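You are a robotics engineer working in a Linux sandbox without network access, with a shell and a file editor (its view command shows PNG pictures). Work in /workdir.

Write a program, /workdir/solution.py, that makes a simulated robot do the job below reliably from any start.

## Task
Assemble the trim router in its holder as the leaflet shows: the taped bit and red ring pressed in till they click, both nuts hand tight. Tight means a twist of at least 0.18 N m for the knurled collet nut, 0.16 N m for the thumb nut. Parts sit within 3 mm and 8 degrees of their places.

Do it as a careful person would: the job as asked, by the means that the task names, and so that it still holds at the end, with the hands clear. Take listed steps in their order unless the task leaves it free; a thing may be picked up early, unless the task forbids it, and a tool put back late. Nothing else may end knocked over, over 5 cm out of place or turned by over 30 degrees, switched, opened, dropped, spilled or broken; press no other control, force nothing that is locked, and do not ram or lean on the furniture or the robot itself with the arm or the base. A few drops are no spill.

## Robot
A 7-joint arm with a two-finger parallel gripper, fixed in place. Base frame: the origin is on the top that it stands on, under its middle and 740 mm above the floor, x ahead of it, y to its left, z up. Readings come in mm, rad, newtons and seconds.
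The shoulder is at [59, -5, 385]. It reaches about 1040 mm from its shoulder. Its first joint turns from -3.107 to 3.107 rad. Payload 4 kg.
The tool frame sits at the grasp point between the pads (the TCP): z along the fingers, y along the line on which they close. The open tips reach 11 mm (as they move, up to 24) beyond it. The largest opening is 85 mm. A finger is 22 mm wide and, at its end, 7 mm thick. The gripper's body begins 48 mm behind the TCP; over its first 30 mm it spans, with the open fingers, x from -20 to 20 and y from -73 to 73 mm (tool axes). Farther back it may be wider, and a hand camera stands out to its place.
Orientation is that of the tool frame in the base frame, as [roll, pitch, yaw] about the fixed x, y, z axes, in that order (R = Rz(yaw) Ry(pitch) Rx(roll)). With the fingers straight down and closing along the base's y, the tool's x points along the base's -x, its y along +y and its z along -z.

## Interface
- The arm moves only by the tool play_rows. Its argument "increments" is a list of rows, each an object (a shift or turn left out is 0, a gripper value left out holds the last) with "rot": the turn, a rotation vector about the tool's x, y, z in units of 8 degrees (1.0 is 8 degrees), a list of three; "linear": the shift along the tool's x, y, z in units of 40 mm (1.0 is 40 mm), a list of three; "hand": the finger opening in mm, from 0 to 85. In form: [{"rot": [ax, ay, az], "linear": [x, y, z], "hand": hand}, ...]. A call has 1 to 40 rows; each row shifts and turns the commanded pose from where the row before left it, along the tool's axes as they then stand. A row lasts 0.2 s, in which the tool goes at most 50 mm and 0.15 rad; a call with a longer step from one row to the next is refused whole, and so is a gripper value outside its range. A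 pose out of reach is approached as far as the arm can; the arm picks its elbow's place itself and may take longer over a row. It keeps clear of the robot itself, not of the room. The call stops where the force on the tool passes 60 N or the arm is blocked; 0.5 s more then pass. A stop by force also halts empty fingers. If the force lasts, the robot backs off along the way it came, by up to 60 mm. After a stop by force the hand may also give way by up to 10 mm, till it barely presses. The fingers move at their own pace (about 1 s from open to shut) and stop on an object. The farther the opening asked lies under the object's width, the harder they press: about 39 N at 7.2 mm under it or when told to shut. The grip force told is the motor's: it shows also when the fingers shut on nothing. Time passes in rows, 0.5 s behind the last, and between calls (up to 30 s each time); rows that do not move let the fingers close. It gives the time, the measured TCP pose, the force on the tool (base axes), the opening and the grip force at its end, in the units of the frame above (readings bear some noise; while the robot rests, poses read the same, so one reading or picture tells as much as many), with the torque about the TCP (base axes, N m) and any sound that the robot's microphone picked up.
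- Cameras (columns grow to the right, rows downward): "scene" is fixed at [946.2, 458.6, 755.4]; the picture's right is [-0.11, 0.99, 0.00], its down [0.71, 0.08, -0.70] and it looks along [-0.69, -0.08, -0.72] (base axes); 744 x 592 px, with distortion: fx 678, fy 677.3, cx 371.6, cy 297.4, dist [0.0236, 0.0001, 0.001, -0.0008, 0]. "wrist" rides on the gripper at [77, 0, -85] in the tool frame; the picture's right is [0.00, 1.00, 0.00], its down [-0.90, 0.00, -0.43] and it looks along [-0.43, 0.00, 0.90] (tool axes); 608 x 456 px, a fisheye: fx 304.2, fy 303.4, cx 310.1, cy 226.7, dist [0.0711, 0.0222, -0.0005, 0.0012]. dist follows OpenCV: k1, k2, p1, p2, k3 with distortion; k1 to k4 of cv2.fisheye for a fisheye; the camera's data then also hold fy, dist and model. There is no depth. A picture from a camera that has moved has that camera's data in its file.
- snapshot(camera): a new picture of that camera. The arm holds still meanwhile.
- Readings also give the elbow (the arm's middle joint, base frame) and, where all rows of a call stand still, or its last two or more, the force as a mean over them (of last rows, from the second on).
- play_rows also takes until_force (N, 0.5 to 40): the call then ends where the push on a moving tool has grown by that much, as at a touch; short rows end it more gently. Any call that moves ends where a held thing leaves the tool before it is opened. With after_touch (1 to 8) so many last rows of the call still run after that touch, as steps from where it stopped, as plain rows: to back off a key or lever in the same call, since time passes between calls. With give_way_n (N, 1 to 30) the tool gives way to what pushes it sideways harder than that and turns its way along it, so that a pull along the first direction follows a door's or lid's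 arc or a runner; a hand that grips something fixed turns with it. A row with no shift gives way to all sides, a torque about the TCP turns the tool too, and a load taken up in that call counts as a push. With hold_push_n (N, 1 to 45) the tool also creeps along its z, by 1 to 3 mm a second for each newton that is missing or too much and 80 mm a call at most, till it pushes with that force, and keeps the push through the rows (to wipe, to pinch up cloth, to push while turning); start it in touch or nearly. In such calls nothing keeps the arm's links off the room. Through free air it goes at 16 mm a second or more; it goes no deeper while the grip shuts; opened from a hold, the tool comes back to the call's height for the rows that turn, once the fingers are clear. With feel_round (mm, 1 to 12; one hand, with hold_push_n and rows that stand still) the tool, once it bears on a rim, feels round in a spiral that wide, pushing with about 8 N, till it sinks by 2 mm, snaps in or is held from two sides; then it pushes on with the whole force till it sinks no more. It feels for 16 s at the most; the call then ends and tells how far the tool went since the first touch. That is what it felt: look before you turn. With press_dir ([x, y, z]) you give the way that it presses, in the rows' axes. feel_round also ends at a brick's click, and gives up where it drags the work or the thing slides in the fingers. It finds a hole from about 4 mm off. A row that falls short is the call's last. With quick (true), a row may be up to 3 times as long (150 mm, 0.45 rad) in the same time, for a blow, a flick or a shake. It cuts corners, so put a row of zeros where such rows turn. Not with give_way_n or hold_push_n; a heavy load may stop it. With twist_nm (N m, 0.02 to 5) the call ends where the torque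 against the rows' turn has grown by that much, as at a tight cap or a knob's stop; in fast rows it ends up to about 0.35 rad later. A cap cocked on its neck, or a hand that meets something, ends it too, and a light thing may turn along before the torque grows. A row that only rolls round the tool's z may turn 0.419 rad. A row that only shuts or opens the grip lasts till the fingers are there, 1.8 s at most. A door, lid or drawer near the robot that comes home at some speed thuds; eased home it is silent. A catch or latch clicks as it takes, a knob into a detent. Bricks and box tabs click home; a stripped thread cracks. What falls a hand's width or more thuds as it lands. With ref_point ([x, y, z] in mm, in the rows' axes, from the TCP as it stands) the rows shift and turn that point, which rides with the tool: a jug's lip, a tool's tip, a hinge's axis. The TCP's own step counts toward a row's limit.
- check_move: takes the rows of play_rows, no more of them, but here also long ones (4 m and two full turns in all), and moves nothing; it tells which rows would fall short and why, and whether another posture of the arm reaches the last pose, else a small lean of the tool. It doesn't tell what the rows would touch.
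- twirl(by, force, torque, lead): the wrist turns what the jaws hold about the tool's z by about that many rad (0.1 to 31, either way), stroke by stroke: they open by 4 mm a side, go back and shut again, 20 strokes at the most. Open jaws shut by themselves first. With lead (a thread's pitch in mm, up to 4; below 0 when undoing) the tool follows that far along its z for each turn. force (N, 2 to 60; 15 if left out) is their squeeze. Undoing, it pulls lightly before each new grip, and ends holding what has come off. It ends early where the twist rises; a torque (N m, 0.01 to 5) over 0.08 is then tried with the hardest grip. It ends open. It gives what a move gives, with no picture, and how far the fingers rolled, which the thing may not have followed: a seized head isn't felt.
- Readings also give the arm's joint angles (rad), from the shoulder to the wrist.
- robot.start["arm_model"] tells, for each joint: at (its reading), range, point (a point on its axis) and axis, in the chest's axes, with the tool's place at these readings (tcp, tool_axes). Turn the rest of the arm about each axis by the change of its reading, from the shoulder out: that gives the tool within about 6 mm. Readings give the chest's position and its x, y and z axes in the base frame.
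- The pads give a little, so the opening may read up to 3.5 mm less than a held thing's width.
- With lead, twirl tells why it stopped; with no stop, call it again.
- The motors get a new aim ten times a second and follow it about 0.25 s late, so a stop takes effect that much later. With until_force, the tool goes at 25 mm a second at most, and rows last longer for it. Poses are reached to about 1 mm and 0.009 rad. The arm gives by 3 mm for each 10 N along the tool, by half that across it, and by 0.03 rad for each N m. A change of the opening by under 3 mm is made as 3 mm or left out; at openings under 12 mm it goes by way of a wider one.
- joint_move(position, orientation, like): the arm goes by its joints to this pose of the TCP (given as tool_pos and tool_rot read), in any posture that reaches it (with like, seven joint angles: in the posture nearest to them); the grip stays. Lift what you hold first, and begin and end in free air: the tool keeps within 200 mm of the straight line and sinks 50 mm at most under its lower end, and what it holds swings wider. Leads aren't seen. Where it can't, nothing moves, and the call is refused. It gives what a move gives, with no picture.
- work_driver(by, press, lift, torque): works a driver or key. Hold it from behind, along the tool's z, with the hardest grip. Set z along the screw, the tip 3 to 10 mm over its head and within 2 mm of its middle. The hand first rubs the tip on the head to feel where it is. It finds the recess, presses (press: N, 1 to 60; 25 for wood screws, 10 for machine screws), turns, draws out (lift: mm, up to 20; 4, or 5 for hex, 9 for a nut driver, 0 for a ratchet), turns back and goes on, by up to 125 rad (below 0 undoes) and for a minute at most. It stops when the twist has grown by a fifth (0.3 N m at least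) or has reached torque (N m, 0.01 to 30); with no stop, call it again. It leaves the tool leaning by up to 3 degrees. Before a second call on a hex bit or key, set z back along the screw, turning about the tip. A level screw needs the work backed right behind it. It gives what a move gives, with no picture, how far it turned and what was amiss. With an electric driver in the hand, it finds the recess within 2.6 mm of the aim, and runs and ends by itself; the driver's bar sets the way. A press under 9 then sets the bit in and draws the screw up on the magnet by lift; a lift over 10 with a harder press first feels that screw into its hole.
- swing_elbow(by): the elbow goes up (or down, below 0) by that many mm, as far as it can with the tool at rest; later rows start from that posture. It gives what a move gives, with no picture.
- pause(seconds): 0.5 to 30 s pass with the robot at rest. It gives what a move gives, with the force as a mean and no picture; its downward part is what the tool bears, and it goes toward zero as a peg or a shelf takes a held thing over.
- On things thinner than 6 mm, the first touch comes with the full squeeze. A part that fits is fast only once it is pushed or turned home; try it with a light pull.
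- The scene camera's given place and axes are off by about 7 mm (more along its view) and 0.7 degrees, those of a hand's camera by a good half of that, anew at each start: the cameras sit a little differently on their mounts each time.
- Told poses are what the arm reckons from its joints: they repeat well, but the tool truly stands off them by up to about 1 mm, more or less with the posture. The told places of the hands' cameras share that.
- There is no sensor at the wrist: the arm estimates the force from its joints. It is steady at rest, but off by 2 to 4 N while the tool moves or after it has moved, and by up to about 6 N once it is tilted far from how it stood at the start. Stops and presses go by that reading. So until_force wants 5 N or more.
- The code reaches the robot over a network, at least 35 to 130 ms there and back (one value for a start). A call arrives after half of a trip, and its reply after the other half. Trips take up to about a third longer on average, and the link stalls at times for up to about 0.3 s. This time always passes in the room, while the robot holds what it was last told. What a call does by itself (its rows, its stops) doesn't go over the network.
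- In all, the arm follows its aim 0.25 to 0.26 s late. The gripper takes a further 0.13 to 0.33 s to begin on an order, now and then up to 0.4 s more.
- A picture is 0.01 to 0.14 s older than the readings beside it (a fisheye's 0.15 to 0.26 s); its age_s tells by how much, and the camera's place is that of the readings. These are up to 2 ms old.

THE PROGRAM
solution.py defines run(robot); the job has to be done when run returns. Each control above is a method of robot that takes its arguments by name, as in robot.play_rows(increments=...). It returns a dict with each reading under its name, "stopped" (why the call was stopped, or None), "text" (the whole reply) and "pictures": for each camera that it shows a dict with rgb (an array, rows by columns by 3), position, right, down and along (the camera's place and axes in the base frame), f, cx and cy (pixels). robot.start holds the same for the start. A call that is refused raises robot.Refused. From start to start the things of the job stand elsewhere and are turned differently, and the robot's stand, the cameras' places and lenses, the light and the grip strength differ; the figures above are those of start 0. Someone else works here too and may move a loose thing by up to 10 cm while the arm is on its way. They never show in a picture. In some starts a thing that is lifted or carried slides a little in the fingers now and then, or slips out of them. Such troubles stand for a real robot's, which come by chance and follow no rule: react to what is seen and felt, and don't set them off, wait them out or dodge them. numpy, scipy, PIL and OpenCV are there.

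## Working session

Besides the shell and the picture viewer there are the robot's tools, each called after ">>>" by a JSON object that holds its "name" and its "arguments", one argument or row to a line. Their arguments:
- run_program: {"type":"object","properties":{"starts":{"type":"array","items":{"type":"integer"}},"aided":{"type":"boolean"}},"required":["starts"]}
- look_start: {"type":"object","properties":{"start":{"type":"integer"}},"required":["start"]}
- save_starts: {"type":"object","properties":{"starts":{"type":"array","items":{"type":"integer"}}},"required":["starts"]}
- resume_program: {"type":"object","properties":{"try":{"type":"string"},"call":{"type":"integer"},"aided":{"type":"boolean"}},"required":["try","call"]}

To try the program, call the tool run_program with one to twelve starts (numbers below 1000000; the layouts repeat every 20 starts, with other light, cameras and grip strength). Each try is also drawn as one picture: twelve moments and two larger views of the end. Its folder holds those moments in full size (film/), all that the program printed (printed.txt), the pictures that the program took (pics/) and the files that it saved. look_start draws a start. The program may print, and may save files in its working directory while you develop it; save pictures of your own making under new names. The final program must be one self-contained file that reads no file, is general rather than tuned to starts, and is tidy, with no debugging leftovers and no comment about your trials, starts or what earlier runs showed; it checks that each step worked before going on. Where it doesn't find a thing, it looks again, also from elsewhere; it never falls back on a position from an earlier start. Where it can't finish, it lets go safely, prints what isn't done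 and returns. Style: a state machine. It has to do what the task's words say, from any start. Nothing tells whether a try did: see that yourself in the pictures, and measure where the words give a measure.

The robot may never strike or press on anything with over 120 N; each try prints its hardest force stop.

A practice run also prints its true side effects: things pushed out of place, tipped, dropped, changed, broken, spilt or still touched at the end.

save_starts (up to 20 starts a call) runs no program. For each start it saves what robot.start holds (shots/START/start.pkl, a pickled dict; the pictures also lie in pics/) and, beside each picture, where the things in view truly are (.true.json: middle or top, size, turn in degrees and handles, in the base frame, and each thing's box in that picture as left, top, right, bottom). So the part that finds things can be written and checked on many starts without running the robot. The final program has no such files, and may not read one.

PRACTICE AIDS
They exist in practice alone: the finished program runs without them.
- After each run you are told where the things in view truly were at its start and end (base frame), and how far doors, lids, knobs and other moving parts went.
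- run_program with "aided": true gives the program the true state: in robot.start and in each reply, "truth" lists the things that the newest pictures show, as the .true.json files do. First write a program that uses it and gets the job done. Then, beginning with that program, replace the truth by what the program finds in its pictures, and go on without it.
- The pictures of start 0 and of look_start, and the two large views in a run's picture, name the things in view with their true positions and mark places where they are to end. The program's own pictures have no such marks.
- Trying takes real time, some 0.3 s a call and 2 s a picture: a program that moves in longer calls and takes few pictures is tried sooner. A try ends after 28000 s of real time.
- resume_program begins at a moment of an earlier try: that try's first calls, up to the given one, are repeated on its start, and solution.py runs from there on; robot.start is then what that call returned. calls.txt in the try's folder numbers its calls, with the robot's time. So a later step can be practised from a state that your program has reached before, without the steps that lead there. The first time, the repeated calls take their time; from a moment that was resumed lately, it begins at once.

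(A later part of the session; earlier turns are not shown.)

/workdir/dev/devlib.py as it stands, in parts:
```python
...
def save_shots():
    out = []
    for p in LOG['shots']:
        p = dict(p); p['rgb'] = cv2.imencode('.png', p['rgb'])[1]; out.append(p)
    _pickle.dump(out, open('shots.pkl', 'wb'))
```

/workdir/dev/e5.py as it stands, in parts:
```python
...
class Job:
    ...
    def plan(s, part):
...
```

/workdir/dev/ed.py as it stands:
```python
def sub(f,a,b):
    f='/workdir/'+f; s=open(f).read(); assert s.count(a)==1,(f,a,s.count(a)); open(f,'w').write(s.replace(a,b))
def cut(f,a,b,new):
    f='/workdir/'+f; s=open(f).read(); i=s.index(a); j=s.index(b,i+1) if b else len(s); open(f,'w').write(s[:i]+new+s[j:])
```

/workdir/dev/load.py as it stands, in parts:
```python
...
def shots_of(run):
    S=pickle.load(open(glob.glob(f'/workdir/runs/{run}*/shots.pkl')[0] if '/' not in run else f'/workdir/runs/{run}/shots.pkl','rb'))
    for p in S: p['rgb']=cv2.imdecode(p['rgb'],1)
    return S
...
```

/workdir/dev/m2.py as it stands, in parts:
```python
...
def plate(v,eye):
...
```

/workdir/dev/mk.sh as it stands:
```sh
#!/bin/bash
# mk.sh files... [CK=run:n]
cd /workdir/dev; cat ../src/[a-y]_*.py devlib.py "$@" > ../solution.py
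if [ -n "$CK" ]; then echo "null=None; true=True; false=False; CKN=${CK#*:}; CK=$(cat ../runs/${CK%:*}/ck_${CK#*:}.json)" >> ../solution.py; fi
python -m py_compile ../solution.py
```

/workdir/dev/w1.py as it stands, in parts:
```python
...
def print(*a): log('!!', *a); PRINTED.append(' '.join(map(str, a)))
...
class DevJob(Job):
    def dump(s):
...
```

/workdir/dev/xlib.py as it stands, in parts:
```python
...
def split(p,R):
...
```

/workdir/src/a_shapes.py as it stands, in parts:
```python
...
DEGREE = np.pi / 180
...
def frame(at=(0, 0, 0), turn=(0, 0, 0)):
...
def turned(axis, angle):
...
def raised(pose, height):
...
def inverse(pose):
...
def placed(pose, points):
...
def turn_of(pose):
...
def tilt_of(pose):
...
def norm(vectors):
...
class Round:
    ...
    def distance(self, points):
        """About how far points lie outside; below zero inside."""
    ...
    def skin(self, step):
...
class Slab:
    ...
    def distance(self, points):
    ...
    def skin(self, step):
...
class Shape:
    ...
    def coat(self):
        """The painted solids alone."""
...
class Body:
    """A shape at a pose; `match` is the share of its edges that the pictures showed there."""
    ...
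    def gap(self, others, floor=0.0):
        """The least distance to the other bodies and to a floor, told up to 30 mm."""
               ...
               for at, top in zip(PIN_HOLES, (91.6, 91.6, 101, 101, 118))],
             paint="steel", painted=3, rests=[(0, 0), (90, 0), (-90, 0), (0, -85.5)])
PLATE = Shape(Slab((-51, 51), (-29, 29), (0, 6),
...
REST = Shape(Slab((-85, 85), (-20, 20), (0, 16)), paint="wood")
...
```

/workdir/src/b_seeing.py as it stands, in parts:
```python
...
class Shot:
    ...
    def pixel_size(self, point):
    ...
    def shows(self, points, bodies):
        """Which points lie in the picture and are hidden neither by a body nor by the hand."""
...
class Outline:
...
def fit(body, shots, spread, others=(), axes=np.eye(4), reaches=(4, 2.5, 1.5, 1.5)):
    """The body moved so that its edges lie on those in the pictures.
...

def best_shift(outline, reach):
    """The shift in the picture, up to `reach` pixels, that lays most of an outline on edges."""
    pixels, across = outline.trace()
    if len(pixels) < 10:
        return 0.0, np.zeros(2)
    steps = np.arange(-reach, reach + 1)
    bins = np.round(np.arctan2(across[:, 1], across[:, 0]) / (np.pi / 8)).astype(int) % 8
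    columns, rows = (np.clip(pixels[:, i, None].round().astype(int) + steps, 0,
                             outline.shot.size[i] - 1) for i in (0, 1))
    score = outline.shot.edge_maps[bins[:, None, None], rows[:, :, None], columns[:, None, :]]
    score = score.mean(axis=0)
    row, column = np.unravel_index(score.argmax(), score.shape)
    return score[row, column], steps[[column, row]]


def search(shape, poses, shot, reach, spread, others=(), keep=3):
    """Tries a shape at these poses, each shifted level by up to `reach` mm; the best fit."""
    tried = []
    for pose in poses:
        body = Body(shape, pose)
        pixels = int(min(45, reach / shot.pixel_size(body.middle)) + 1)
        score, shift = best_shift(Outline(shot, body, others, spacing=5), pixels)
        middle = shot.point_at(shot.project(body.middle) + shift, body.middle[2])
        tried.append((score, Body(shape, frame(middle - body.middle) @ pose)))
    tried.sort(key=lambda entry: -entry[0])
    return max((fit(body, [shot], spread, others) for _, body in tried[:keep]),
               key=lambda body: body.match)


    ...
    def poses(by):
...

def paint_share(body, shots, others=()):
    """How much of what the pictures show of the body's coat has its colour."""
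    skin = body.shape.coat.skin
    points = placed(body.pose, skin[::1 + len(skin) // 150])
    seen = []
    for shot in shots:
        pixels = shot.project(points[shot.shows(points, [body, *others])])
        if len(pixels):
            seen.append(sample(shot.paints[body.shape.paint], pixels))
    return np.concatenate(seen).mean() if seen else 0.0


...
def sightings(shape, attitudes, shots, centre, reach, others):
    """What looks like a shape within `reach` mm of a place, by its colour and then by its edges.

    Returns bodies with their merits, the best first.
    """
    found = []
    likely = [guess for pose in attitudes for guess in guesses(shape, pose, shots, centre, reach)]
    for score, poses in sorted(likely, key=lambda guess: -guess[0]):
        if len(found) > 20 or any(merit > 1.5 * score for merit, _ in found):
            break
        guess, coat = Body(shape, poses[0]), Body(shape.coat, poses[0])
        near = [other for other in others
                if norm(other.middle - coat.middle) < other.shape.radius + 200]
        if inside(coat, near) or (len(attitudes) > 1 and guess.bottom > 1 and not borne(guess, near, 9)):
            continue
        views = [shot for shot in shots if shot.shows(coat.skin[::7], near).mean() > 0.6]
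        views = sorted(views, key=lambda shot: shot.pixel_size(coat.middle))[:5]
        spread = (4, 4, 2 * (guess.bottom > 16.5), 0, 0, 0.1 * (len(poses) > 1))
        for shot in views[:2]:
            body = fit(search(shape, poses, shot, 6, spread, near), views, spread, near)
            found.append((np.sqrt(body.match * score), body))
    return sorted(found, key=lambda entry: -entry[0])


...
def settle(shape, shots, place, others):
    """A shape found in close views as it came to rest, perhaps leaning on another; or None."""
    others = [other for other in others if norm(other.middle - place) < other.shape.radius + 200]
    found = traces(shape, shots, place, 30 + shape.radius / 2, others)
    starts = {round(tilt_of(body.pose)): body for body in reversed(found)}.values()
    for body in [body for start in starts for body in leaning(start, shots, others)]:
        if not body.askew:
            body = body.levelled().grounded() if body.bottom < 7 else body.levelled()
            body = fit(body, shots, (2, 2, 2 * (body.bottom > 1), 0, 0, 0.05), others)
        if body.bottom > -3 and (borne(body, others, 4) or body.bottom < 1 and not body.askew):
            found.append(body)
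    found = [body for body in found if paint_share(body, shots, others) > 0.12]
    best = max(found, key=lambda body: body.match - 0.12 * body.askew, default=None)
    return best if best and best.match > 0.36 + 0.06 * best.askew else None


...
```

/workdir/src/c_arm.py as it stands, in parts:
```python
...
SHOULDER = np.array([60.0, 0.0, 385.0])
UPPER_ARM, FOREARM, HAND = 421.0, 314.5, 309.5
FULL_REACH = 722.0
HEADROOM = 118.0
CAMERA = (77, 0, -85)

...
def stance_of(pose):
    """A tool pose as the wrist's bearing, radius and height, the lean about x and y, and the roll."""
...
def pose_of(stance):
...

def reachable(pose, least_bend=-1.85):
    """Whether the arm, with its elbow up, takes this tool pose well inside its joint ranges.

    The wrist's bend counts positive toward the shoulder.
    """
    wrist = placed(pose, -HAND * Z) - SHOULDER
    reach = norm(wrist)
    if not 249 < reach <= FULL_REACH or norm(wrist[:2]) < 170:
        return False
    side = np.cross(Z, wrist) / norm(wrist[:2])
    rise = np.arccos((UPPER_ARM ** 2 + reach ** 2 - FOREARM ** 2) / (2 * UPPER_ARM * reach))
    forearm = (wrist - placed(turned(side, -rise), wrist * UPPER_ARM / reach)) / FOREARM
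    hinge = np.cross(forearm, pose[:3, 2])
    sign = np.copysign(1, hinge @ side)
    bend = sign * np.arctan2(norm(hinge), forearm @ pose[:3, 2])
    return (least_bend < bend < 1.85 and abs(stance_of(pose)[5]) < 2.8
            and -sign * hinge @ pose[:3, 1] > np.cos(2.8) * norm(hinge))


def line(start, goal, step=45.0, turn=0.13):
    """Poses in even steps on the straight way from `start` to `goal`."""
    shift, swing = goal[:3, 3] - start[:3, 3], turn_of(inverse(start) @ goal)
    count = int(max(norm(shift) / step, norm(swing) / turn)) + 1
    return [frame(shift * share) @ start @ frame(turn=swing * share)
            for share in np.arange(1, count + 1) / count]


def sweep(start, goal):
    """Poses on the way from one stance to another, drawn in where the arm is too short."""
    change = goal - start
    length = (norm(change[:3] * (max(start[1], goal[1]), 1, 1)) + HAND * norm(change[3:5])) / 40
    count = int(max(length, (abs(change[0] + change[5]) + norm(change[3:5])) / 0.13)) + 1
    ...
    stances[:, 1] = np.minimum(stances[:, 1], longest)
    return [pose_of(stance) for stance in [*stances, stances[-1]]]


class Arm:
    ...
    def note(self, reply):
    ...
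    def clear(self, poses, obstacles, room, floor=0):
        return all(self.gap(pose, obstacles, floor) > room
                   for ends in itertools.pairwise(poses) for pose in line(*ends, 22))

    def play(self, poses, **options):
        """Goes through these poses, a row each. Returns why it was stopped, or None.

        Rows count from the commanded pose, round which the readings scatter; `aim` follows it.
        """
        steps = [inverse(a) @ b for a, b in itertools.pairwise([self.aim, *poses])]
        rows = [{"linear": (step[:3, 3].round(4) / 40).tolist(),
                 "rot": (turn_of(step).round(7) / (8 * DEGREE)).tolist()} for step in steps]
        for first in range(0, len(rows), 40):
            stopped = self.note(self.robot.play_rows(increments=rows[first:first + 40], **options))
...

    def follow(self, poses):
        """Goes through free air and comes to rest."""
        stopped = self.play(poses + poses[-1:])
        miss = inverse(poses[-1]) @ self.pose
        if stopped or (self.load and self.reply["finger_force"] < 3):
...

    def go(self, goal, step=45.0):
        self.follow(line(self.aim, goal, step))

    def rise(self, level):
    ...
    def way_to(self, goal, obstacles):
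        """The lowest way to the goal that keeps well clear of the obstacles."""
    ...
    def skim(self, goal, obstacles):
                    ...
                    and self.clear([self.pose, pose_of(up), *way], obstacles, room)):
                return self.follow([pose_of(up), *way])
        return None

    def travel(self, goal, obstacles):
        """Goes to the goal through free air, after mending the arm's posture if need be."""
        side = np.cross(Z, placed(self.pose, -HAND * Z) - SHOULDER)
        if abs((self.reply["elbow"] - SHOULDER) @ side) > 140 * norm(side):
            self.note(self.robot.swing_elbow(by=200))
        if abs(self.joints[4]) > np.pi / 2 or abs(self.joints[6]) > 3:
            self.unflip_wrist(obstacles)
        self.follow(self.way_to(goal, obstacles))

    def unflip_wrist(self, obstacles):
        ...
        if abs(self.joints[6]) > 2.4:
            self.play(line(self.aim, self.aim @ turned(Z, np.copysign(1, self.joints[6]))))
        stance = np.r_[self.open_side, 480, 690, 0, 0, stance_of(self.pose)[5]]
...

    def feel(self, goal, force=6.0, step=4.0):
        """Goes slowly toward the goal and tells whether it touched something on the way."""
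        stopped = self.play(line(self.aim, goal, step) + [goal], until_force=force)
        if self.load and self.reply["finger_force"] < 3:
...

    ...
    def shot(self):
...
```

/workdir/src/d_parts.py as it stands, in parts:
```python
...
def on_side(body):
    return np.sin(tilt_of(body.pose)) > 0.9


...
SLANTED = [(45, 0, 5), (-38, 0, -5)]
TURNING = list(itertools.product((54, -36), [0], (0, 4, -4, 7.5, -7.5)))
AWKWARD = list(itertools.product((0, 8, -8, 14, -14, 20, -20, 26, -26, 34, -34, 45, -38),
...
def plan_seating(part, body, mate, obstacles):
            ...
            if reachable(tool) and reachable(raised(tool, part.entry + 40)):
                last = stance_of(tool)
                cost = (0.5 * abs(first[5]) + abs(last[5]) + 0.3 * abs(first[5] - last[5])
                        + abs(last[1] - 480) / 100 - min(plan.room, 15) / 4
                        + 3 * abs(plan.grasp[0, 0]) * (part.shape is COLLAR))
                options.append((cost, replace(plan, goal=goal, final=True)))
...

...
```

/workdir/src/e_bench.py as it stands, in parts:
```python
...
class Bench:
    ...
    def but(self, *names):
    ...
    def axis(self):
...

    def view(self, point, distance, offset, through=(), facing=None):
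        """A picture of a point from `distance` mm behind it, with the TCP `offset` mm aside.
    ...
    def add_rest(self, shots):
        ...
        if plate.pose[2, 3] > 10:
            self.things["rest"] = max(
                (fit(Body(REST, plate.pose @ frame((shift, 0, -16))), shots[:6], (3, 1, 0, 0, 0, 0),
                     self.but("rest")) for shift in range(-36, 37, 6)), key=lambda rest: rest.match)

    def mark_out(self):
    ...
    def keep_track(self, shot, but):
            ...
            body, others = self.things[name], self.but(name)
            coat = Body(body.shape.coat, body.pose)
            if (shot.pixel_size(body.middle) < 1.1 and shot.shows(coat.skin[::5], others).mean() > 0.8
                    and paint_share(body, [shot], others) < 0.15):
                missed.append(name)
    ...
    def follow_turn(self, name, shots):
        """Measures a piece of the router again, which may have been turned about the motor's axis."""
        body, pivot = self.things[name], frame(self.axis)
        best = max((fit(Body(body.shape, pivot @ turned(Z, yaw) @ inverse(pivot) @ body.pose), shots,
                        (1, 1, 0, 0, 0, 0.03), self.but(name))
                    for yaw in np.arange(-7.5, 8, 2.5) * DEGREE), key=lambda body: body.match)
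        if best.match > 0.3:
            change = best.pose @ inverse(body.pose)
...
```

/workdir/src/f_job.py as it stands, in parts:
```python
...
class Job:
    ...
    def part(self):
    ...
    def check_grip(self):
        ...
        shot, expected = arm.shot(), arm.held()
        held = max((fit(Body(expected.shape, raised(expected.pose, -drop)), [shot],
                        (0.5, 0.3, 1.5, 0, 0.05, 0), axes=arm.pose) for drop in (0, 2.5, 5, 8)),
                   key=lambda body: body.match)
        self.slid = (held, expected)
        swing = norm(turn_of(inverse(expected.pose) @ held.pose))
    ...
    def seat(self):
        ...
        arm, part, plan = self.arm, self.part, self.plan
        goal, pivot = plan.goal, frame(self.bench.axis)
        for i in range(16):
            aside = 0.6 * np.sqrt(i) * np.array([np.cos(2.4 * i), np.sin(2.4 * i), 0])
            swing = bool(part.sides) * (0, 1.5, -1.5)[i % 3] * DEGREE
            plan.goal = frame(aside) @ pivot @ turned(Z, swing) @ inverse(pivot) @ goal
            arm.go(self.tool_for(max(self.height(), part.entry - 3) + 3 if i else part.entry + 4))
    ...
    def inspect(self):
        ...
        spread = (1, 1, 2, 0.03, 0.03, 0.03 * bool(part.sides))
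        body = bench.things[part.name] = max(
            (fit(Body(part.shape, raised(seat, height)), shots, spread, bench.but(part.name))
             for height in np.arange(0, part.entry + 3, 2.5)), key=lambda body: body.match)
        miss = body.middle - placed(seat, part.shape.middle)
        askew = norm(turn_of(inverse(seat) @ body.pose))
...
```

View /workdir/start0/pics/000_scene.png

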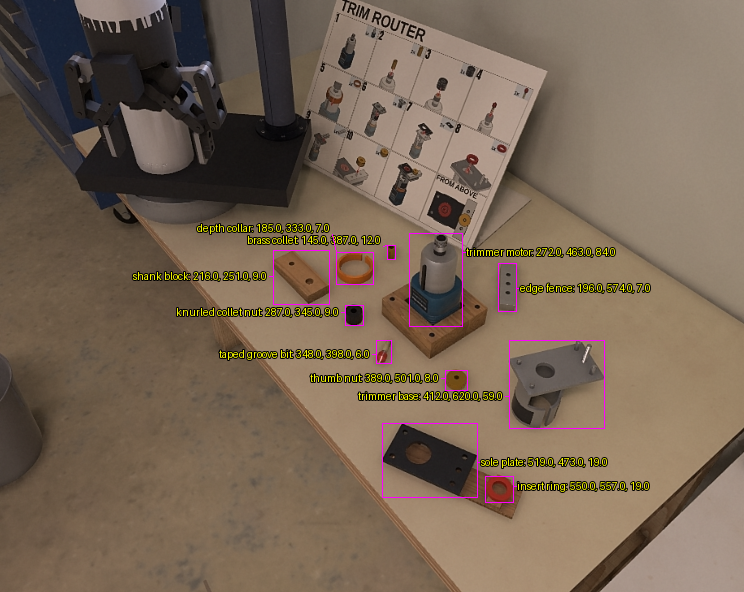

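```bash
cd /workdir/dev; cp -r ../src ../src_c5; python - <<'E'
from ed import *
# 1
sub('src/e_bench.py','''        body, pivot = self.things[name], frame(self.axis)
        best = max((fit(Body(body.shape, pivot @ turned(Z, yaw) @ inverse(pivot) @ body.pose), shots,
                        (1, 1, 0, 0, 0, 0.03), self.but(name))
                    for yaw in np.arange(-7.5, 8, 2.5) * DEGREE), key=lambda body: body.match)
''','''        body = self.things[name]
        yaws = [0] if name == "motor" else np.arange(-7.5, 8, 2.5) * DEGREE
        best = best_fit([Body(body.shape, self.swung(yaw) @ body.pose) for yaw in yaws], shots,
                        (1, 1, 0, 0, 0, 0.03), self.but(name))
''')
sub('src/e_bench.py','''    def view(self, point,''','''    def swung(self, yaw):
        """A turn about the motor's axis."""
        return frame(self.axis, Z * yaw) @ frame(-self.axis)

    def view(self, point,''')
sub('src/b_seeing.py','''def best_shift(''','''def best_fit(bodies, shots, spread, others=(), **options):
    fits = (fit(body, shots, spread, others, **options) for body in bodies)
    return max(fits, key=lambda body: body.match)


def best_shift(''')
sub('src/b_seeing.py','''    return max((fit(body, [shot], spread, others) for _, body in tried[:keep]),
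               key=lambda body: body.match)
''','''    return best_fit([body for _, body in tried[:keep]], [shot], spread, others)
''')
sub('src/e_bench.py','''            self.things["rest"] = max(
                (fit(Body(REST, plate.pose @ frame((shift, 0, -16))), shots[:6], (3, 1, 0, 0, 0, 0),
                     self.but("rest")) for shift in range(-36, 37, 6)), key=lambda rest: rest.match)
''','''            rests = [Body(REST, plate.pose @ frame((x, 0, -16))) for x in range(-36, 37, 6)]
            self.things["rest"] = best_fit(rests, shots[:6], (3, 1, 0, 0, 0, 0), self.but("rest"))
''')
sub('src/f_job.py','''        held = max((fit(Body(expected.shape, raised(expected.pose, -drop)), [shot],
                        (0.5, 0.3, 1.5, 0, 0.05, 0), axes=arm.pose) for drop in (0, 2.5, 5, 8)),
                   key=lambda body: body.match)
''','''        held = best_fit([Body(expected.shape, raised(expected.pose, -z)) for z in (0, 2.5, 5, 8)],
                        [shot], (0.5, 0.3, 1.5, 0, 0.05, 0), axes=arm.pose)
''')
sub('src/f_job.py','''        body = bench.things[part.name] = max(
            (fit(Body(part.shape, raised(seat, height)), shots, spread, bench.but(part.name))
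             for height in np.arange(0, part.entry + 3, 2.5)), key=lambda body: body.match)
''','''        poses = [raised(seat, height) for height in np.arange(0, part.entry + 3, 2.5)]
        poses += [bench.swung(yaw * DEGREE) @ seat for yaw in (-3, 3) if part.sides]
        body = bench.things[part.name] = best_fit([Body(part.shape, pose) for pose in poses],
                                                  shots, spread, bench.but(part.name))
''')
sub('src/f_job.py','''        goal, pivot = plan.goal, frame(self.bench.axis)
''','''        goal = plan.goal
''')
sub('src/f_job.py','frame(aside) @ pivot @ turned(Z, swing) @ inverse(pivot) @ goal','frame(aside) @ self.bench.swung(swing) @ goal')
# 2
sub('src/a_shapes.py','''painted=3, rests=[(0, 0), (90, 0), (-90, 0), (0, -85.5)])''','''painted=3, rests=[(0, 0), (90, 0), (-90, 0), (0, -85.5), (0, 65.4)])''')
sub('src/d_parts.py','np.sin(tilt_of(body.pose)) > 0.9','np.sin(tilt_of(body.pose)) > 0.85')
sub('src/d_parts.py','itertools.product((54, -36), [0]','itertools.product((54, -36, 14, -14), [0]')
# 3
cut('src/c_arm.py','def reachable(','def line(','''def wrist_bend(pose):
    """The wrist's bend, positive toward the shoulder, and its hinge, with the elbow up."""
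    wrist = placed(pose, -HAND * Z) - SHOULDER
    reach, side = norm(wrist), np.cross(Z, wrist) / norm(wrist[:2])
    rise = np.arccos(min(1, (UPPER_ARM ** 2 + reach ** 2 - FOREARM ** 2) / (2 * UPPER_ARM * reach)))
    forearm = wrist - placed(turned(side, -rise), wrist * UPPER_ARM / reach)
    hinge = np.cross(forearm, pose[:3, 2])
    sine = np.copysign(norm(hinge) + 1e-9, hinge @ side)
    return np.arctan2(sine, forearm @ pose[:3, 2]), hinge / sine


def reachable(pose, least_bend=-MOST_BEND):
    """Whether the arm takes this tool pose well inside its joint ranges."""
    wrist = placed(pose, -HAND * Z) - SHOULDER
    if not 249 < norm(wrist) <= FULL_REACH or norm(wrist[:2]) < 170:
        return False
    bend, hinge = wrist_bend(pose)
    return (least_bend < bend < MOST_BEND and abs(stance_of(pose)[5]) < 2.8
            and -hinge @ pose[:3, 1] > np.cos(2.8))


def eased(pose):
    """The pose, turned about the wrist if that would be bent too far."""
    (bend, hinge), wrist = wrist_bend(pose), placed(pose, -HAND * Z)
    return frame(wrist, hinge * min(0, MOST_BEND + 0.05 - bend)) @ frame(-wrist) @ pose


''')
sub('src/c_arm.py','FULL_REACH = 722.0\n','FULL_REACH = 722.0\nMOST_BEND = 1.85\n')
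sub('src/c_arm.py','''def line(start, goal, step=45.0, turn=0.13):
    """Poses in even steps on the straight way from `start` to `goal`."""
    shift, swing = goal[:3, 3] - start[:3, 3], turn_of(inverse(start) @ goal)
    count = int(max(norm(shift) / step, norm(swing) / turn)) + 1
    return [frame(shift * share) @ start @ frame(turn=swing * share)
            for share in np.arange(1, count + 1) / count]
''','''def route(poses, step=48.0, turn=0.14):
    """Poses in short steps on the straight ways from each of these poses to the next."""
    for start, goal in itertools.pairwise(poses):
        shift, swing = goal[:3, 3] - start[:3, 3], turn_of(inverse(start) @ goal)
        count = int(max(norm(shift) / step, norm(swing) / turn)) + 1
        for share in np.arange(1, count + 1) / count:
            yield frame(shift * share) @ start @ frame(turn=swing * share)
''')
sub('src/c_arm.py','return [pose_of(stance) for stance in [*stances, stances[-1]]]','return [eased(pose_of(stance)) for stance in [*stances, stances[-1]]]')
sub('src/c_arm.py','''        return all(self.gap(pose, obstacles, floor) > room
                   for ends in itertools.pairwise(poses) for pose in line(*ends, 22))
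''','''        return all(self.gap(pose, obstacles, floor) > room for pose in route(poses, 22))
''')
sub('src/c_arm.py','''    def play(self, poses, **options):
        """Goes through these poses, a row each. Returns why it was stopped, or None.
''','''    def play(self, poses, step=48.0, **options):
        """Goes through these poses and comes to rest. Returns why it was stopped, or None.
''')
sub('src/c_arm.py','''        steps = [inverse(a) @ b for a, b in itertools.pairwise([self.aim, *poses])]
        rows = [{"linear": (step[:3, 3].round(4) / 40).tolist(),
                 "rot": (turn_of(step).round(7) / (8 * DEGREE)).tolist()} for step in steps]
''','''        way = [self.aim, *route([self.aim, *poses], step), poses[-1]]
        rows = [{"linear": (move[:3, 3].round(4) / 40).tolist(),
                 "rot": (turn_of(move).round(7) / (8 * DEGREE)).tolist()}
                for move in (inverse(a) @ b for a, b in itertools.pairwise(way))]
''')
sub('src/c_arm.py','''    def follow(self, poses):
        """Goes through free air and comes to rest."""
        stopped = self.play(poses + poses[-1:])
''','''    def follow(self, poses, step=48.0):
        """Goes through these poses in free air."""
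        stopped = self.play(poses, step)
''')
sub('src/c_arm.py','''        self.follow(line(self.aim, goal, step))
''','''        self.follow([goal], step)

    def cruise(self, poses, step=48.0):
        """Follows a long way. A leaning tool draws the elbow aside, so it goes in stages."""
        leans = any(pose[2, 2] > -np.cos(32 * DEGREE) for pose in poses)
        stage = 9 if leans else len(poses)
        for first in range(0, len(poses), stage):
            self.raise_elbow(70 if leans else 140)
            self.follow(poses[first:first + stage], step)

    def raise_elbow(self, slack):
        side = np.cross(Z, placed(self.pose, -HAND * Z) - SHOULDER)
        if abs((self.reply["elbow"] - SHOULDER) @ side) > slack * norm(side):
            self.note(self.robot.swing_elbow(by=200))
''')
sub('src/c_arm.py','return self.follow([pose_of(up), *way])','return self.cruise([pose_of(up), *way], 24)')
sub('src/c_arm.py','''        side = np.cross(Z, placed(self.pose, -HAND * Z) - SHOULDER)
        if abs((self.reply["elbow"] - SHOULDER) @ side) > 140 * norm(side):
            self.note(self.robot.swing_elbow(by=200))
        if abs(self.joints[4])''','''        self.raise_elbow(140)
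        if abs(self.joints[4])''')
sub('src/c_arm.py','self.follow(self.way_to(goal, obstacles))','self.cruise(self.way_to(goal, obstacles))')
sub('src/c_arm.py','self.play(line(self.aim, self.aim @ turned(Z, np.copysign(1, self.joints[6]))))','self.play([self.aim @ turned(Z, np.copysign(1, self.joints[6]))])')
sub('src/c_arm.py','self.play(line(self.aim, goal, step) + [goal], until_force=force)','self.play([goal], step, until_force=force)')
# 4
sub('src/d_parts.py','''                last = stance_of(tool)
''','''                last, wrist = stance_of(tool), placed(tool, -HAND * Z)
                elbowroom = min(250, *(other.distance(wrist) for other in obstacles))
''')
sub('src/d_parts.py','''- min(plan.room, 15) / 4
''','''- min(plan.room, 15) / 4 - elbowroom / 80
''')
# 6
sub('src/b_seeing.py','''def paint_share(''','''def in_view(body, shot, others):
    """How much of the body's coat lies in the picture with nothing else before it."""
    return shot.shows(placed(body.pose, body.shape.coat.skin[::7]), others).mean()


def paint_share(''')
sub('src/b_seeing.py','if shot.shows(coat.skin[::7], near).mean() > 0.6]','if in_view(guess, shot, near) > 0.6]')
sub('src/b_seeing.py','''    found = [body for body in found if paint_share(body, shots, others) > 0.12]
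''','''    found = [body for body in found if paint_share(body, shots, others) > 0.12
             and np.mean([in_view(body, shot, others) for shot in shots]) > 0.4]
''')
sub('src/e_bench.py','''            coat = Body(body.shape.coat, body.pose)
            if (shot.pixel_size(body.middle) < 1.1 and shot.shows(coat.skin[::5], others).mean() > 0.8
''','''            if (shot.pixel_size(body.middle) < 1.1 and in_view(body, shot, others) > 0.8
''')
E
grep -n "line(" ../src/*.py | grep -v "Outline(\|line_edge"; cat v3.py; cat d1.py; cat f6.py; cat par.sh
```

```text
../src/b_seeing.py:96:    def hand_outline(self):
exec(open('load.py').read())
# v3.py run:call:name ...   overlays the believed body at the checkpoint at/after the call on the last shots before it
ims=[];lab=[]
for a in sys.argv[1:]:
    run,n,name,*k=a.split(':'); n=int(n); k=int(k[0]) if k else 1; name=name.replace('_',' ')
    st=state(run,n); S=[p for p in shots_of(run+'/.') if p['n']<=n][-k:]
    b=st['b'].get(name) or Body(SHAPES[name],toolpose(S[-1])@np.array(st['load']))
    for p in S:
        sh=mkshot(p,st['mount']); ims.append(overlay(sh,[b],[x for x in st['b'].values() if x is not b],size=330,half=b.shape.radius*float(os.environ.get('H',1.5)),dots=not os.environ.get('N'))); lab.append(f"{run[4:]} #{p['n']} {name}")
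sheet(ims,min(4,len(ims)),'v.png',lab)
exec(open('load.py').read())
def drops():
    for d in sorted(glob.glob('/workdir/runs/*/drops.json')):
        run=d.split('/')[-2]; S=shots_of(run+'/.')
        for x in json.load(open(d)):
            m=np.array(x['mount']); x['run']=run
            x['H']=[mkshot(p,m) for p in S[x['high'][0]:x['high'][1]]]; x['C']=[mkshot(p,m) for p in S[x['close'][0]:x['close'][1]]]
            x['K']={k:Body(SHAPES[k],np.array(p)) for k,p in x['known'].items()}; x['c']=np.array(x['truth']['centre'])
            yield x
if __name__=='__main__':
    ims=[];lab=[]
    for x in drops():
        t=x['truth']['tilt']; n=x['name']
        if (t>5 and n!='bit') and x['C']:
            for s in x['C'][:2 if n in('base','collet') and len(ims)<12 else 1]:
                ims.append(overlay(s,[Body(SHAPES[n],frame(x['c']))],size=220,centre=x['c'],half=SHAPES[n].radius*1.25,dots=False)); lab.append(f"{x['run'][4:]} {n} t{t}")
    sheet(ims[:24],6,'v.png',lab)
exec(open('d1.py').read().rsplit("if __name__",1)[0])
only=os.environ.get('N')
for i,x in enumerate(drops()):
    if i%2!=int(sys.argv[1]) or (only and x['name'] not in only.split(',')) or i in(4,): continue
    n=x['name']; sh=SHAPES[n]; K=x['K']; others=[b for k,b in K.items() if k!=n]; t0=time.time()
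    b=settle(sh,x['C']+x['H'][:1],x['c'],others); out=f"{i} {n} T{x['truth']['tilt']} "
    if b:
        out+=f"m{b.match:.2f} e{norm(b.middle-x['c']):.0f} t{np.degrees(tilt_of(b.pose)):.0f} {time.time()-t0:.0f}s"; t0=time.time()
        pickle.dump((b.pose,),open(f'/tmp/f6_{i}.pkl','wb'))
    print(out,flush=True)
#!/bin/bash
export OMP_NUM_THREADS=1 OPENBLAS_NUM_THREADS=1; python $1 0 > o0.txt 2>&1 & python $1 1 > o1.txt 2>&1; wait; cat o0.txt o1.txt | sort -n
```

```bash
cd /workdir/dev; python - <<'E'
from ed import *
sub('dev/devlib.py',"    _pickle.dump(out, open('shots.pkl', 'wb'))","    for i in range(0, len(out), 50): _pickle.dump(out[i:i + 50], open(f'shots{i // 50:02d}.pkl', 'wb'))")
s=open('load.py').read()
s=s.replace("""    S=pickle.load(open(glob.glob(f'/workdir/runs/{run}*/shots.pkl')[0] if '/' not in run else f'/workdir/runs/{run}/shots.pkl','rb'))
""","""    S=[p for f in sorted(glob.glob(f'/workdir/runs/{run}/shots*.pkl')) for p in pickle.load(open(f,'rb'))]
""")
open('load.py','w').write(s)
E
cat > t3.py <<'E'
exec(open('load.py').read())
exec(open('../src_c5/c_arm.py').read().split('def reachable(')[1].split('def line(')[0].join(['def old(','']))
rng=np.random.default_rng(0);bad=0;n=0
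for i in range(3000):
    st=np.r_[rng.uniform(-1,2),rng.uniform(150,750),rng.uniform(250,760),rng.normal(0,.5,2),rng.uniform(-3,3)]
    p=pose_of(st); n+=old(p); bad+=old(p)!=reachable(p)
    if 249<norm(placed(p,-HAND*Z)-SHOULDER)<722:
        e=eased(p); assert wrist_bend(e)[0]<1.9001,(wrist_bend(e),wrist_bend(p))
print(n,bad)
E
python t3.py; df -h /workdir | tail -1; du -sh ../runs; ./mk.sh w1.py
```

```text
1996 0
/dev/vda        252G  2.2G   80G   3% /
693M	../runs
```

>>> {"name": "run_program", "arguments": {
  "starts": [7,8,10,0,11,15],
  "aided": true
}}

```text
start 7: the program ran to its end; ended at 999 s after 412 calls; force stops 0; side effects: none; picture: runs/025_start7/film.png
truly, at the start (base frame, mm): brass collet middle [289.0, -598.0, 12.0], turned 7.0 degrees; depth collar middle [277.0, -448.0, 7.0], turned 140.0 degrees; trimmer base middle [240.0, -242.0, 59.0], turned -138.0 degrees; sole plate middle [495.0, -555.0, 19.0], turned -36.0 degrees; edge fence middle [632.0, -425.0, 7.0], turned 100.0 degrees; knurled collet nut middle [486.0, -423.0, 9.0], turned -91.0 degrees; taped groove bit middle [168.0, -424.0, 6.0], turned -70.0 degrees; insert ring middle [568.0, -608.0, 19.0], turned -36.0 degrees; thumb nut middle [458.0, -672.0, 8.0], turned 94.0 degrees; trimmer motor middle [357.0, -378.0, 84.0], turned -45.0 degrees; shank block middle [145.0, -322.0, 9.0], turned -45.0 degrees; leaflet middle [325.0, -13.0, 133.0], turned -43.0 degrees
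truly, at the end (base frame, mm): depth collar middle [357.0, -379.0, 88.0], turned -49.0 degrees; trimmer base middle [367.0, -390.0, 154.0], turned -48.0 degrees; sole plate middle [368.0, -391.0, 184.0], turned -48.0 degrees; edge fence middle [393.0, -419.0, 193.0], turned 132.0 degrees; knurled collet nut middle [357.0, -378.0, 161.0], turned -113.0 degrees; taped groove bit middle [357.0, -378.0, 168.0], turned 177.0 degrees; insert ring middle [358.0, -379.0, 185.0], turned -22.0 degrees; thumb nut middle [393.0, -419.0, 208.0], turned 126.0 degrees; trimmer motor middle [357.0, -378.0, 84.0], turned -47.0 degrees; ribbed rest middle [520.0, -573.0, 8.0], turned -36.0 degrees; shank block middle [145.0, -322.0, 9.0], turned -45.0 degrees; leaflet middle [325.0, -13.0, 133.0], turned -43.0 degrees
The router is assembled.

start 8: the program ran to its end; ended at 993 s after 390 calls; force stops 0; side effects: none; picture: runs/025_start8/film.png
truly, at the start (base frame, mm): brass collet middle [146.0, -233.0, 12.0], turned -139.0 degrees; depth collar middle [-104.0, -355.0, 7.0], turned 100.0 degrees; trimmer base middle [203.0, -516.0, 59.0], turned 42.0 degrees; sole plate middle [-24.0, -585.0, 19.0], turned -91.0 degrees; edge fence middle [89.0, -661.0, 7.0], turned -141.0 degrees; knurled collet nut middle [26.0, -264.0, 9.0], turned 70.0 degrees; taped groove bit middle [50.0, -480.0, 6.0], turned -84.0 degrees; insert ring middle [-26.0, -675.0, 19.0], turned -91.0 degrees; thumb nut middle [108.0, -548.0, 8.0], turned 123.0 degrees; trimmer motor middle [85.0, -370.0, 84.0], turned -90.0 degrees; ribbed rest middle [-24.0, -615.0, 8.0], turned -91.0 degrees; leaflet middle [294.0, -184.0, 133.0], turned -93.0 degrees; shank block middle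 [-25.0, -180.0, 9.0], turned -90.0 degrees
truly, at the end (base frame, mm): depth collar middle [85.0, -370.0, 88.0], turned -94.0 degrees; trimmer base middle [84.0, -385.0, 154.0], turned -93.0 degrees; sole plate middle [85.0, -386.0, 184.0], turned -93.0 degrees; edge fence middle [83.0, -423.0, 194.0], turned -93.0 degrees; knurled collet nut middle [85.0, -370.0, 161.0], turned 62.0 degrees; taped groove bit middle [85.0, -370.0, 167.0], turned -123.0 degrees; insert ring middle [85.0, -371.0, 184.0], turned -77.0 degrees; thumb nut middle [83.0, -424.0, 209.0], turned 95.0 degrees; trimmer motor middle [85.0, -370.0, 84.0], turned -92.0 degrees; leaflet middle [294.0, -184.0, 133.0], turned -93.0 degrees; shank block middle [-25.0, -180.0, 9.0], turned -90.0 degrees; ribbed rest middle [-24.0, -615.0, 8.0], turned -91.0 degrees
The router is assembled.

start 10: the program ran to its end; ended at 1046 s after 391 calls; force stops 0; side effects: none; picture: runs/025_start10/film.png
truly, at the start (base frame, mm): brass collet middle [242.0, -261.0, 12.0], turned 177.0 degrees; depth collar middle [242.0, -225.0, 7.0], turned 167.0 degrees; trimmer base middle [608.0, -201.0, 59.0], turned -147.0 degrees; sole plate middle [449.0, -404.0, 19.0], turned -54.0 degrees; edge fence middle [470.0, -577.0, 7.0], turned -178.0 degrees; knurled collet nut middle [531.0, -336.0, 9.0], turned -49.0 degrees; taped groove bit middle [105.0, -321.0, 6.0], turned -161.0 degrees; insert ring middle [502.0, -477.0, 19.0], turned -54.0 degrees; thumb nut middle [198.0, -337.0, 8.0], turned 164.0 degrees; trimmer motor middle [357.0, -308.0, 84.0], turned -45.0 degrees; leaflet middle [344.0, 0.0, 133.0], turned -44.0 degrees; ribbed rest middle [467.0, -428.0, 8.0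], turned -54.0 degrees
truly, at the end (base frame, mm): depth collar middle [357.0, -308.0, 88.0], turned -49.0 degrees; trimmer base middle [368.0, -319.0, 154.0], turned -47.0 degrees; sole plate middle [368.0, -319.0, 184.0], turned -46.0 degrees; edge fence middle [394.0, -347.0, 194.0], turned 134.0 degrees; knurled collet nut middle [357.0, -308.0, 161.0], turned -85.0 degrees; taped groove bit middle [357.0, -308.0, 167.0], turned -122.0 degrees; insert ring middle [358.0, -308.0, 184.0], turned -58.0 degrees; thumb nut middle [394.0, -347.0, 209.0], turned 153.0 degrees; trimmer motor middle [357.0, -308.0, 84.0], turned -47.0 degrees; ribbed rest middle [467.0, -428.0, 8.0], turned -54.0 degrees; leaflet middle [344.0, 0.0, 133.0], turned -44.0 degrees; shank block middle [145.0, -251.0, 9.0], turned -45.0 degrees
The router is assembled.

start 0: the program ran to its end; ended at 1076 s after 419 calls; force stops 0; side effects: none; picture: runs/025_start0/film.png
truly, at the start (base frame, mm): brass collet middle [145.0, 387.0, 12.0], turned -104.0 degrees; depth collar middle [185.0, 333.0, 7.0], turned -114.0 degrees; trimmer base middle [412.0, 620.0, 59.0], turned 113.0 degrees; sole plate middle [519.0, 473.0, 19.0], turned 70.0 degrees; edge fence middle [196.0, 574.0, 7.0], turned 88.0 degrees; knurled collet nut middle [287.0, 345.0, 9.0], turned 101.0 degrees; taped groove bit middle [348.0, 398.0, 6.0], turned 99.0 degrees; insert ring middle [550.0, 557.0, 19.0], turned 70.0 degrees; thumb nut middle [389.0, 501.0, 8.0], turned -175.0 degrees; shank block middle [216.0, 251.0, 9.0], turned 45.0 degrees; trimmer motor middle [272.0, 463.0, 84.0], turned 45.0 degrees
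truly, at the end (base frame, mm): depth collar middle [272.0, 463.0, 88.0], turned 43.0 degrees; trimmer base middle [284.0, 474.0, 154.0], turned 42.0 degrees; sole plate middle [284.0, 474.0, 184.0], turned 42.0 degrees; edge fence middle [312.0, 499.0, 194.0], turned -138.0 degrees; knurled collet nut middle [272.0, 463.0, 161.0], turned -3.0 degrees; taped groove bit middle [272.0, 463.0, 167.0], turned -60.0 degrees; insert ring middle [273.0, 464.0, 184.0], turned 146.0 degrees; thumb nut middle [312.0, 499.0, 209.0], turned -91.0 degrees; trimmer motor middle [272.0, 463.0, 84.0], turned 43.0 degrees; ribbed rest middle [530.0, 501.0, 8.0], turned 70.0 degrees; shank block middle [216.0, 251.0, 9.0], turned 45.0 degrees; leaflet middle [-74.0, 393.0, 133.0], turned 56.0 degrees
The router is assembled.

start 11: the program ran to its end; ended at 1144 s after 462 calls; force stops 0; side effects: none; picture: runs/025_start11/film.png
truly, at the start (base frame, mm): brass collet middle [360.0, -196.0, 12.0], turned 147.0 degrees; depth collar middle [447.0, -49.0, 7.0], turned -3.0 degrees; trimmer base middle [748.0, 16.0, 59.0], turned 150.0 degrees; sole plate middle [763.0, -158.0, 19.0], turned -23.0 degrees; edge fence middle [878.0, 34.0, 7.0], turned -28.0 degrees; knurled collet nut middle [620.0, 83.0, 9.0], turned -103.0 degrees; taped groove bit middle [676.0, -158.0, 6.0], turned -34.0 degrees; insert ring middle [846.0, -193.0, 19.0], turned -23.0 degrees; thumb nut middle [615.0, -176.0, 8.0], turned 78.0 degrees; shank block middle [380.0, -125.0, 9.0], turned 0.0 degrees
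truly, at the end (base frame, mm): depth collar middle [570.0, -15.0, 88.0], turned -1.0 degrees; trimmer base middle [586.0, -16.0, 154.0], turned -2.0 degrees; sole plate middle [586.0, -15.0, 184.0], turned -3.0 degrees; edge fence middle [624.0, -17.0, 193.0], turned 177.0 degrees; knurled collet nut middle [570.0, -15.0, 161.0], turned 161.0 degrees; taped groove bit middle [570.0, -15.0, 167.0], turned -107.0 degrees; insert ring middle [571.0, -15.0, 185.0], turned 11.0 degrees; thumb nut middle [625.0, -17.0, 208.0], turned 69.0 degrees; trimmer motor middle [570.0, -15.0, 84.0], turned -2.0 degrees; leaflet middle [350.0, 218.0, 133.0], turned 4.0 degrees; ribbed rest middle [791.0, -169.0, 8.0], turned -23.0 degrees; shank block middle [380.0, -125.0, 9.0], turned 0.0 degrees
The router is assembled.

start 15: the program ran to its end; ended at 1083 s after 444 calls; force stops 0; side effects: none; picture: runs/025_start15/film.png
truly, at the start (base frame, mm): brass collet middle [373.0, -263.0, 12.0], turned 122.0 degrees; depth collar middle [307.0, -283.0, 7.0], turned 40.0 degrees; trimmer base middle [510.0, -439.0, 59.0], turned 74.0 degrees; sole plate middle [411.0, -576.0, 19.0], turned -30.0 degrees; edge fence middle [553.0, -593.0, 7.0], turned 55.0 degrees; knurled collet nut middle [261.0, -337.0, 9.0], turned -66.0 degrees; taped groove bit middle [483.0, -313.0, 6.0], turned -3.0 degrees; insert ring middle [489.0, -621.0, 19.0], turned -30.0 degrees; thumb nut middle [315.0, -187.0, 8.0], turned -71.0 degrees; trimmer motor middle [392.0, -343.0, 84.0], turned -45.0 degrees; leaflet middle [372.0, 22.0, 133.0], turned -44.0 degrees; shank block middle [180.0, -286.0, 9.0], turned -45.0 degrees
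truly, at the end (base frame, mm): depth collar middle [392.0, -343.0, 88.0], turned -46.0 degrees; trimmer base middle [403.0, -355.0, 154.0], turned -48.0 degrees; sole plate middle [404.0, -355.0, 184.0], turned -48.0 degrees; edge fence middle [428.0, -383.0, 194.0], turned -48.0 degrees; knurled collet nut middle [392.0, -343.0, 161.0], turned -45.0 degrees; taped groove bit middle [392.0, -343.0, 167.0], turned -136.0 degrees; insert ring middle [393.0, -344.0, 184.0], turned 4.0 degrees; thumb nut middle [429.0, -383.0, 209.0], turned -117.0 degrees; trimmer motor middle [392.0, -343.0, 84.0], turned -47.0 degrees; ribbed rest middle [437.0, -591.0, 8.0], turned -30.0 degrees; shank block middle [180.0, -286.0, 9.0], turned -45.0 degrees; leaflet middle [372.0, 22.0, 133.0], turned -44.0 degrees
The router is assembled.
```

```bash
cd /workdir/dev; ./sm.sh 025
```

```text
## runs/025_start0/
 |COLLET@0  m0.83 (0.4,z0.0,a1,m0.83) |COLLET NUT@45 m0.98 (0.2,z3.5,a0,m0.80) (0.1,z-0.3,a1,m0.75) (0.1,z-0.4,a0,m0.78) |BIT@95 m0.63 (0.3,z10.4,a0,m0.69) (0.6,z0.3,a0,m0.71) |COLLAR@150 m0.88 (0.1,z0.9,a2,m0.83) |BASE@175 m0.73 (0.6,z-0.6,a0,m0.67) |SOLE PLATE@200 m0.81 (0.4,z0.1,a1,m0.71) |RING@225 m0.93 l8 set_down@235 m0.95 (0.7,z1.2,a2,m0.91) (0.9,z1.0,a1,m0.89) |FENCE@288 m0.89 T[[177.0,586.0,14.0] y-92 t155] !! fence,carry: the move ended early (stopped in row 6: the held thing left the tool) recover@300 m0.92 t0/180 CALLS 8 (0.5,z0.2,a1,m0.80) |THUMB NUT@344 m0.89 r3 l0 set_down@354 m0.93 (0.2,z5.9,a0,m0.79) (0.3,z0.4,a1,m0.84) (0.1,z0.4,a0,m0.82) |@418 !! The router is assembled.
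## runs/025_start10/
 |COLLET@0  m0.88 r3 (0.4,z-0.7,a1,m0.80) |COLLET NUT@46 m0.99 (0.1,z3.3,a0,m0.83) (0.0,z-0.4,a1,m0.81) (0.1,z-0.5,a0,m0.81) |BIT@95 m0.61 (1.0,z11.4,a1,m0.60) (0.7,z1.6,a1,m0.72) |COLLAR@150 m0.84 T[[307.0,-164.0,7.0] y166 t0] !! collar,pick: it has moved recover@154 m0.84 (0.1,z-0.7,a1,m0.88) |BASE@198 m0.75 r2 l8 set_down@208 m0.80 (0.4,z-0.5,a1,m0.78) |SOLE PLATE@245 m0.84 r2 (0.5,z-0.1,a1,m0.79) |RING@269 m0.93 (1.3,z1.6,a1,m0.90) (1.3,z0.4,a1,m0.87) |FENCE@313 m0.97 (0.5,z-0.1,a1,m0.90) |THUMB NUT@338 m0.95 (0.3,z5.9,a1,m0.79) (0.4,z0.4,a0,m0.83) (0.7,z0.6,a0,m0.86) |@390 !! The router is assembled.
## runs/025_start11/
 |COLLET@0  m0.93 (0.2,z0.2,a1,m0.84) |COLLET NUT@47 m0.97 (0.1,z3.7,a1,m0.79) (0.4,z-0.7,a1,m0.77) (0.4,z0.4,a0,m0.75) |BIT@95 m0.59 r4 l0 set_down@105 m0.55 (0.8,z10.7,a1,m0.72) (0.6,z0.9,a1,m0.73) |COLLAR@168 m0.86 (0.3,z-0.6,a2,m0.85) |BASE@192 m0.73 T[[600.0,-3.0,179.0] y13 t17] !! base,carry: the move ended early (stopped in row 11: the held thing left the tool) recover@205 [array([0.44,-0.32,0.72]),np.float64(0.04),np.float64(0.15)] T[[600.0,-3.0,179.0] y13 t17] !! base,inspect: it does not sit in its place recover@211 m0.75 t17/17 z118 l17 set_down@227 m0.74 = grip 67 shift [-1.24 0.03 6.2 ] pitch -1.5 m 0.51 true [-1.4 -0.1 5.3] t 2 0 (0.9,z-0.8,a1,m0.74) |SOLE PLATE@264 m0.82 (0.3,z0.1,a1,m0.72) |RING@289 m0.81 l20 set_down@299 m0.92 (0.6,z1.5,a2,m0.91) (0.4,z0.5,a1,m0.89) |FENCE@354 m0.79 l34 set_down@366 m0.93 (0.2,z0.5,a1,m0.76) |THUMB NUT@409 m0.94 (0.7,z5.6,a0,m0.81) (0.7,z-0.6,a1,m0.85) (0.5,z0.0,a1,m0.84) |@461 !! The router is assembled.
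## runs/025_start15/
 |COLLET@0  m0.81 r3 l0 set_down@30 m0.85 (0.4,z-0.2,a0,m0.73) |COLLET NUT@66 m0.76 = grip 26 shift [-0.29 0.23 5.92] pitch 0.3 m 0.65 true [-0.1 0.3 4.9] t 0 0 (0.4,z3.4,a1,m0.70) (0.2,z-0.5,a1,m0.74) (0.3,z-0.6,a0,m0.75) |BIT@114 m0.53 r2 l20 set_down@125 m0.49 CALLS 14 (1.1,z13.3,a1,m0.67) (0.7,z0.1,a1,m0.61) |COLLAR@208 m0.85 (0.3,z-1.0,a2,m0.70) |BASE@232 m0.69 (0.5,z-0.5,a1,m0.64) |SOLE PLATE@257 m0.79 (0.4,z-0.1,a2,m0.69) |RING@282 m0.93 l8 set_down@292 m0.94 (0.7,z1.6,a3,m0.88) (0.6,z0.7,a2,m0.87) |FENCE@344 m0.80 r6 l14 set_down@354 m0.89 (0.2,z1.2,a2,m0.81) |THUMB NUT@391 m0.76 (0.3,z5.3,a1,m0.82) (0.2,z-0.9,a2,m0.81) (0.3,z-1.2,a2,m0.82) |@443 !! The router is assembled.
## runs/025_start7/
 |COLLET@0  m0.88 (0.5,z0.0,a1,m0.75) |COLLET NUT@47 m0.98 (0.1,z3.6,a0,m0.81) (0.1,z-0.3,a1,m0.77) (0.2,z-0.4,a1,m0.77) |BIT@96 m0.66 (0.4,z10.5,a1,m0.65) [array([-0.69,-0.76,2.05]),np.float64(0.02),np.float64(0.63)] T[[357.0,-378.0,168.0] y179 t0] !! bit,inspect: it is not home recover@151 m0.93 t9/0 z147 ERR4 (0.8,z1.6,a1,m0.54) (0.4,z0.5,a0,m0.53) |COLLAR@174 m0.78 (0.3,z-0.4,a1,m0.79) |BASE@198 m0.78 (0.5,z-0.3,a0,m0.70) |SOLE PLATE@223 m0.85 (0.3,z0.2,a1,m0.71) |RING@248 m0.89 l14 set_down@258 m0.90 (0.6,z1.2,a2,m0.91) (0.6,z0.1,a1,m0.88) |FENCE@311 m0.91 (0.3,z0.3,a1,m0.92) |THUMB NUT@336 m0.95 l14 set_down@346 m0.93 (0.7,z5.3,a0,m0.79) (0.3,z-0.3,a1,m0.79) (0.6,z-0.0,a0,m0.85) |@411 !! The router is assembled.
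## runs/025_start8/
 |COLLET@0  m0.80 (0.6,z-0.5,a1,m0.84) |COLLET NUT@45 m0.84 (0.2,z3.7,a0,m0.80) (0.1,z-0.2,a0,m0.76) (0.1,z-0.1,a1,m0.77) |BIT@94 m0.70 l0 set_down@105 m0.61 (0.8,z13.0,a1,m0.71) (0.9,z0.9,a1,m0.75) |COLLAR@172 m0.92 (0.3,z0.4,a1,m0.79) |BASE@197 m0.77 (0.6,z-0.1,a1,m0.74) |SOLE PLATE@223 m0.83 (0.4,z-0.0,a1,m0.69) |RING@248 m0.94 (0.5,z1.6,a1,m0.92) (0.4,z0.2,a1,m0.88) |FENCE@288 m0.94 (0.3,z-0.1,a1,m0.85) |THUMB NUT@313 m0.94 T[[81.0,-633.0,8.0] y124 t0] !! thumb nut,pick: it has moved recover@317 m0.90 (0.7,z6.3,a1,m0.84) (0.4,z0.2,a1,m0.82) (0.3,z0.2,a0,m0.80) |@389 !! The router is assembled.
```

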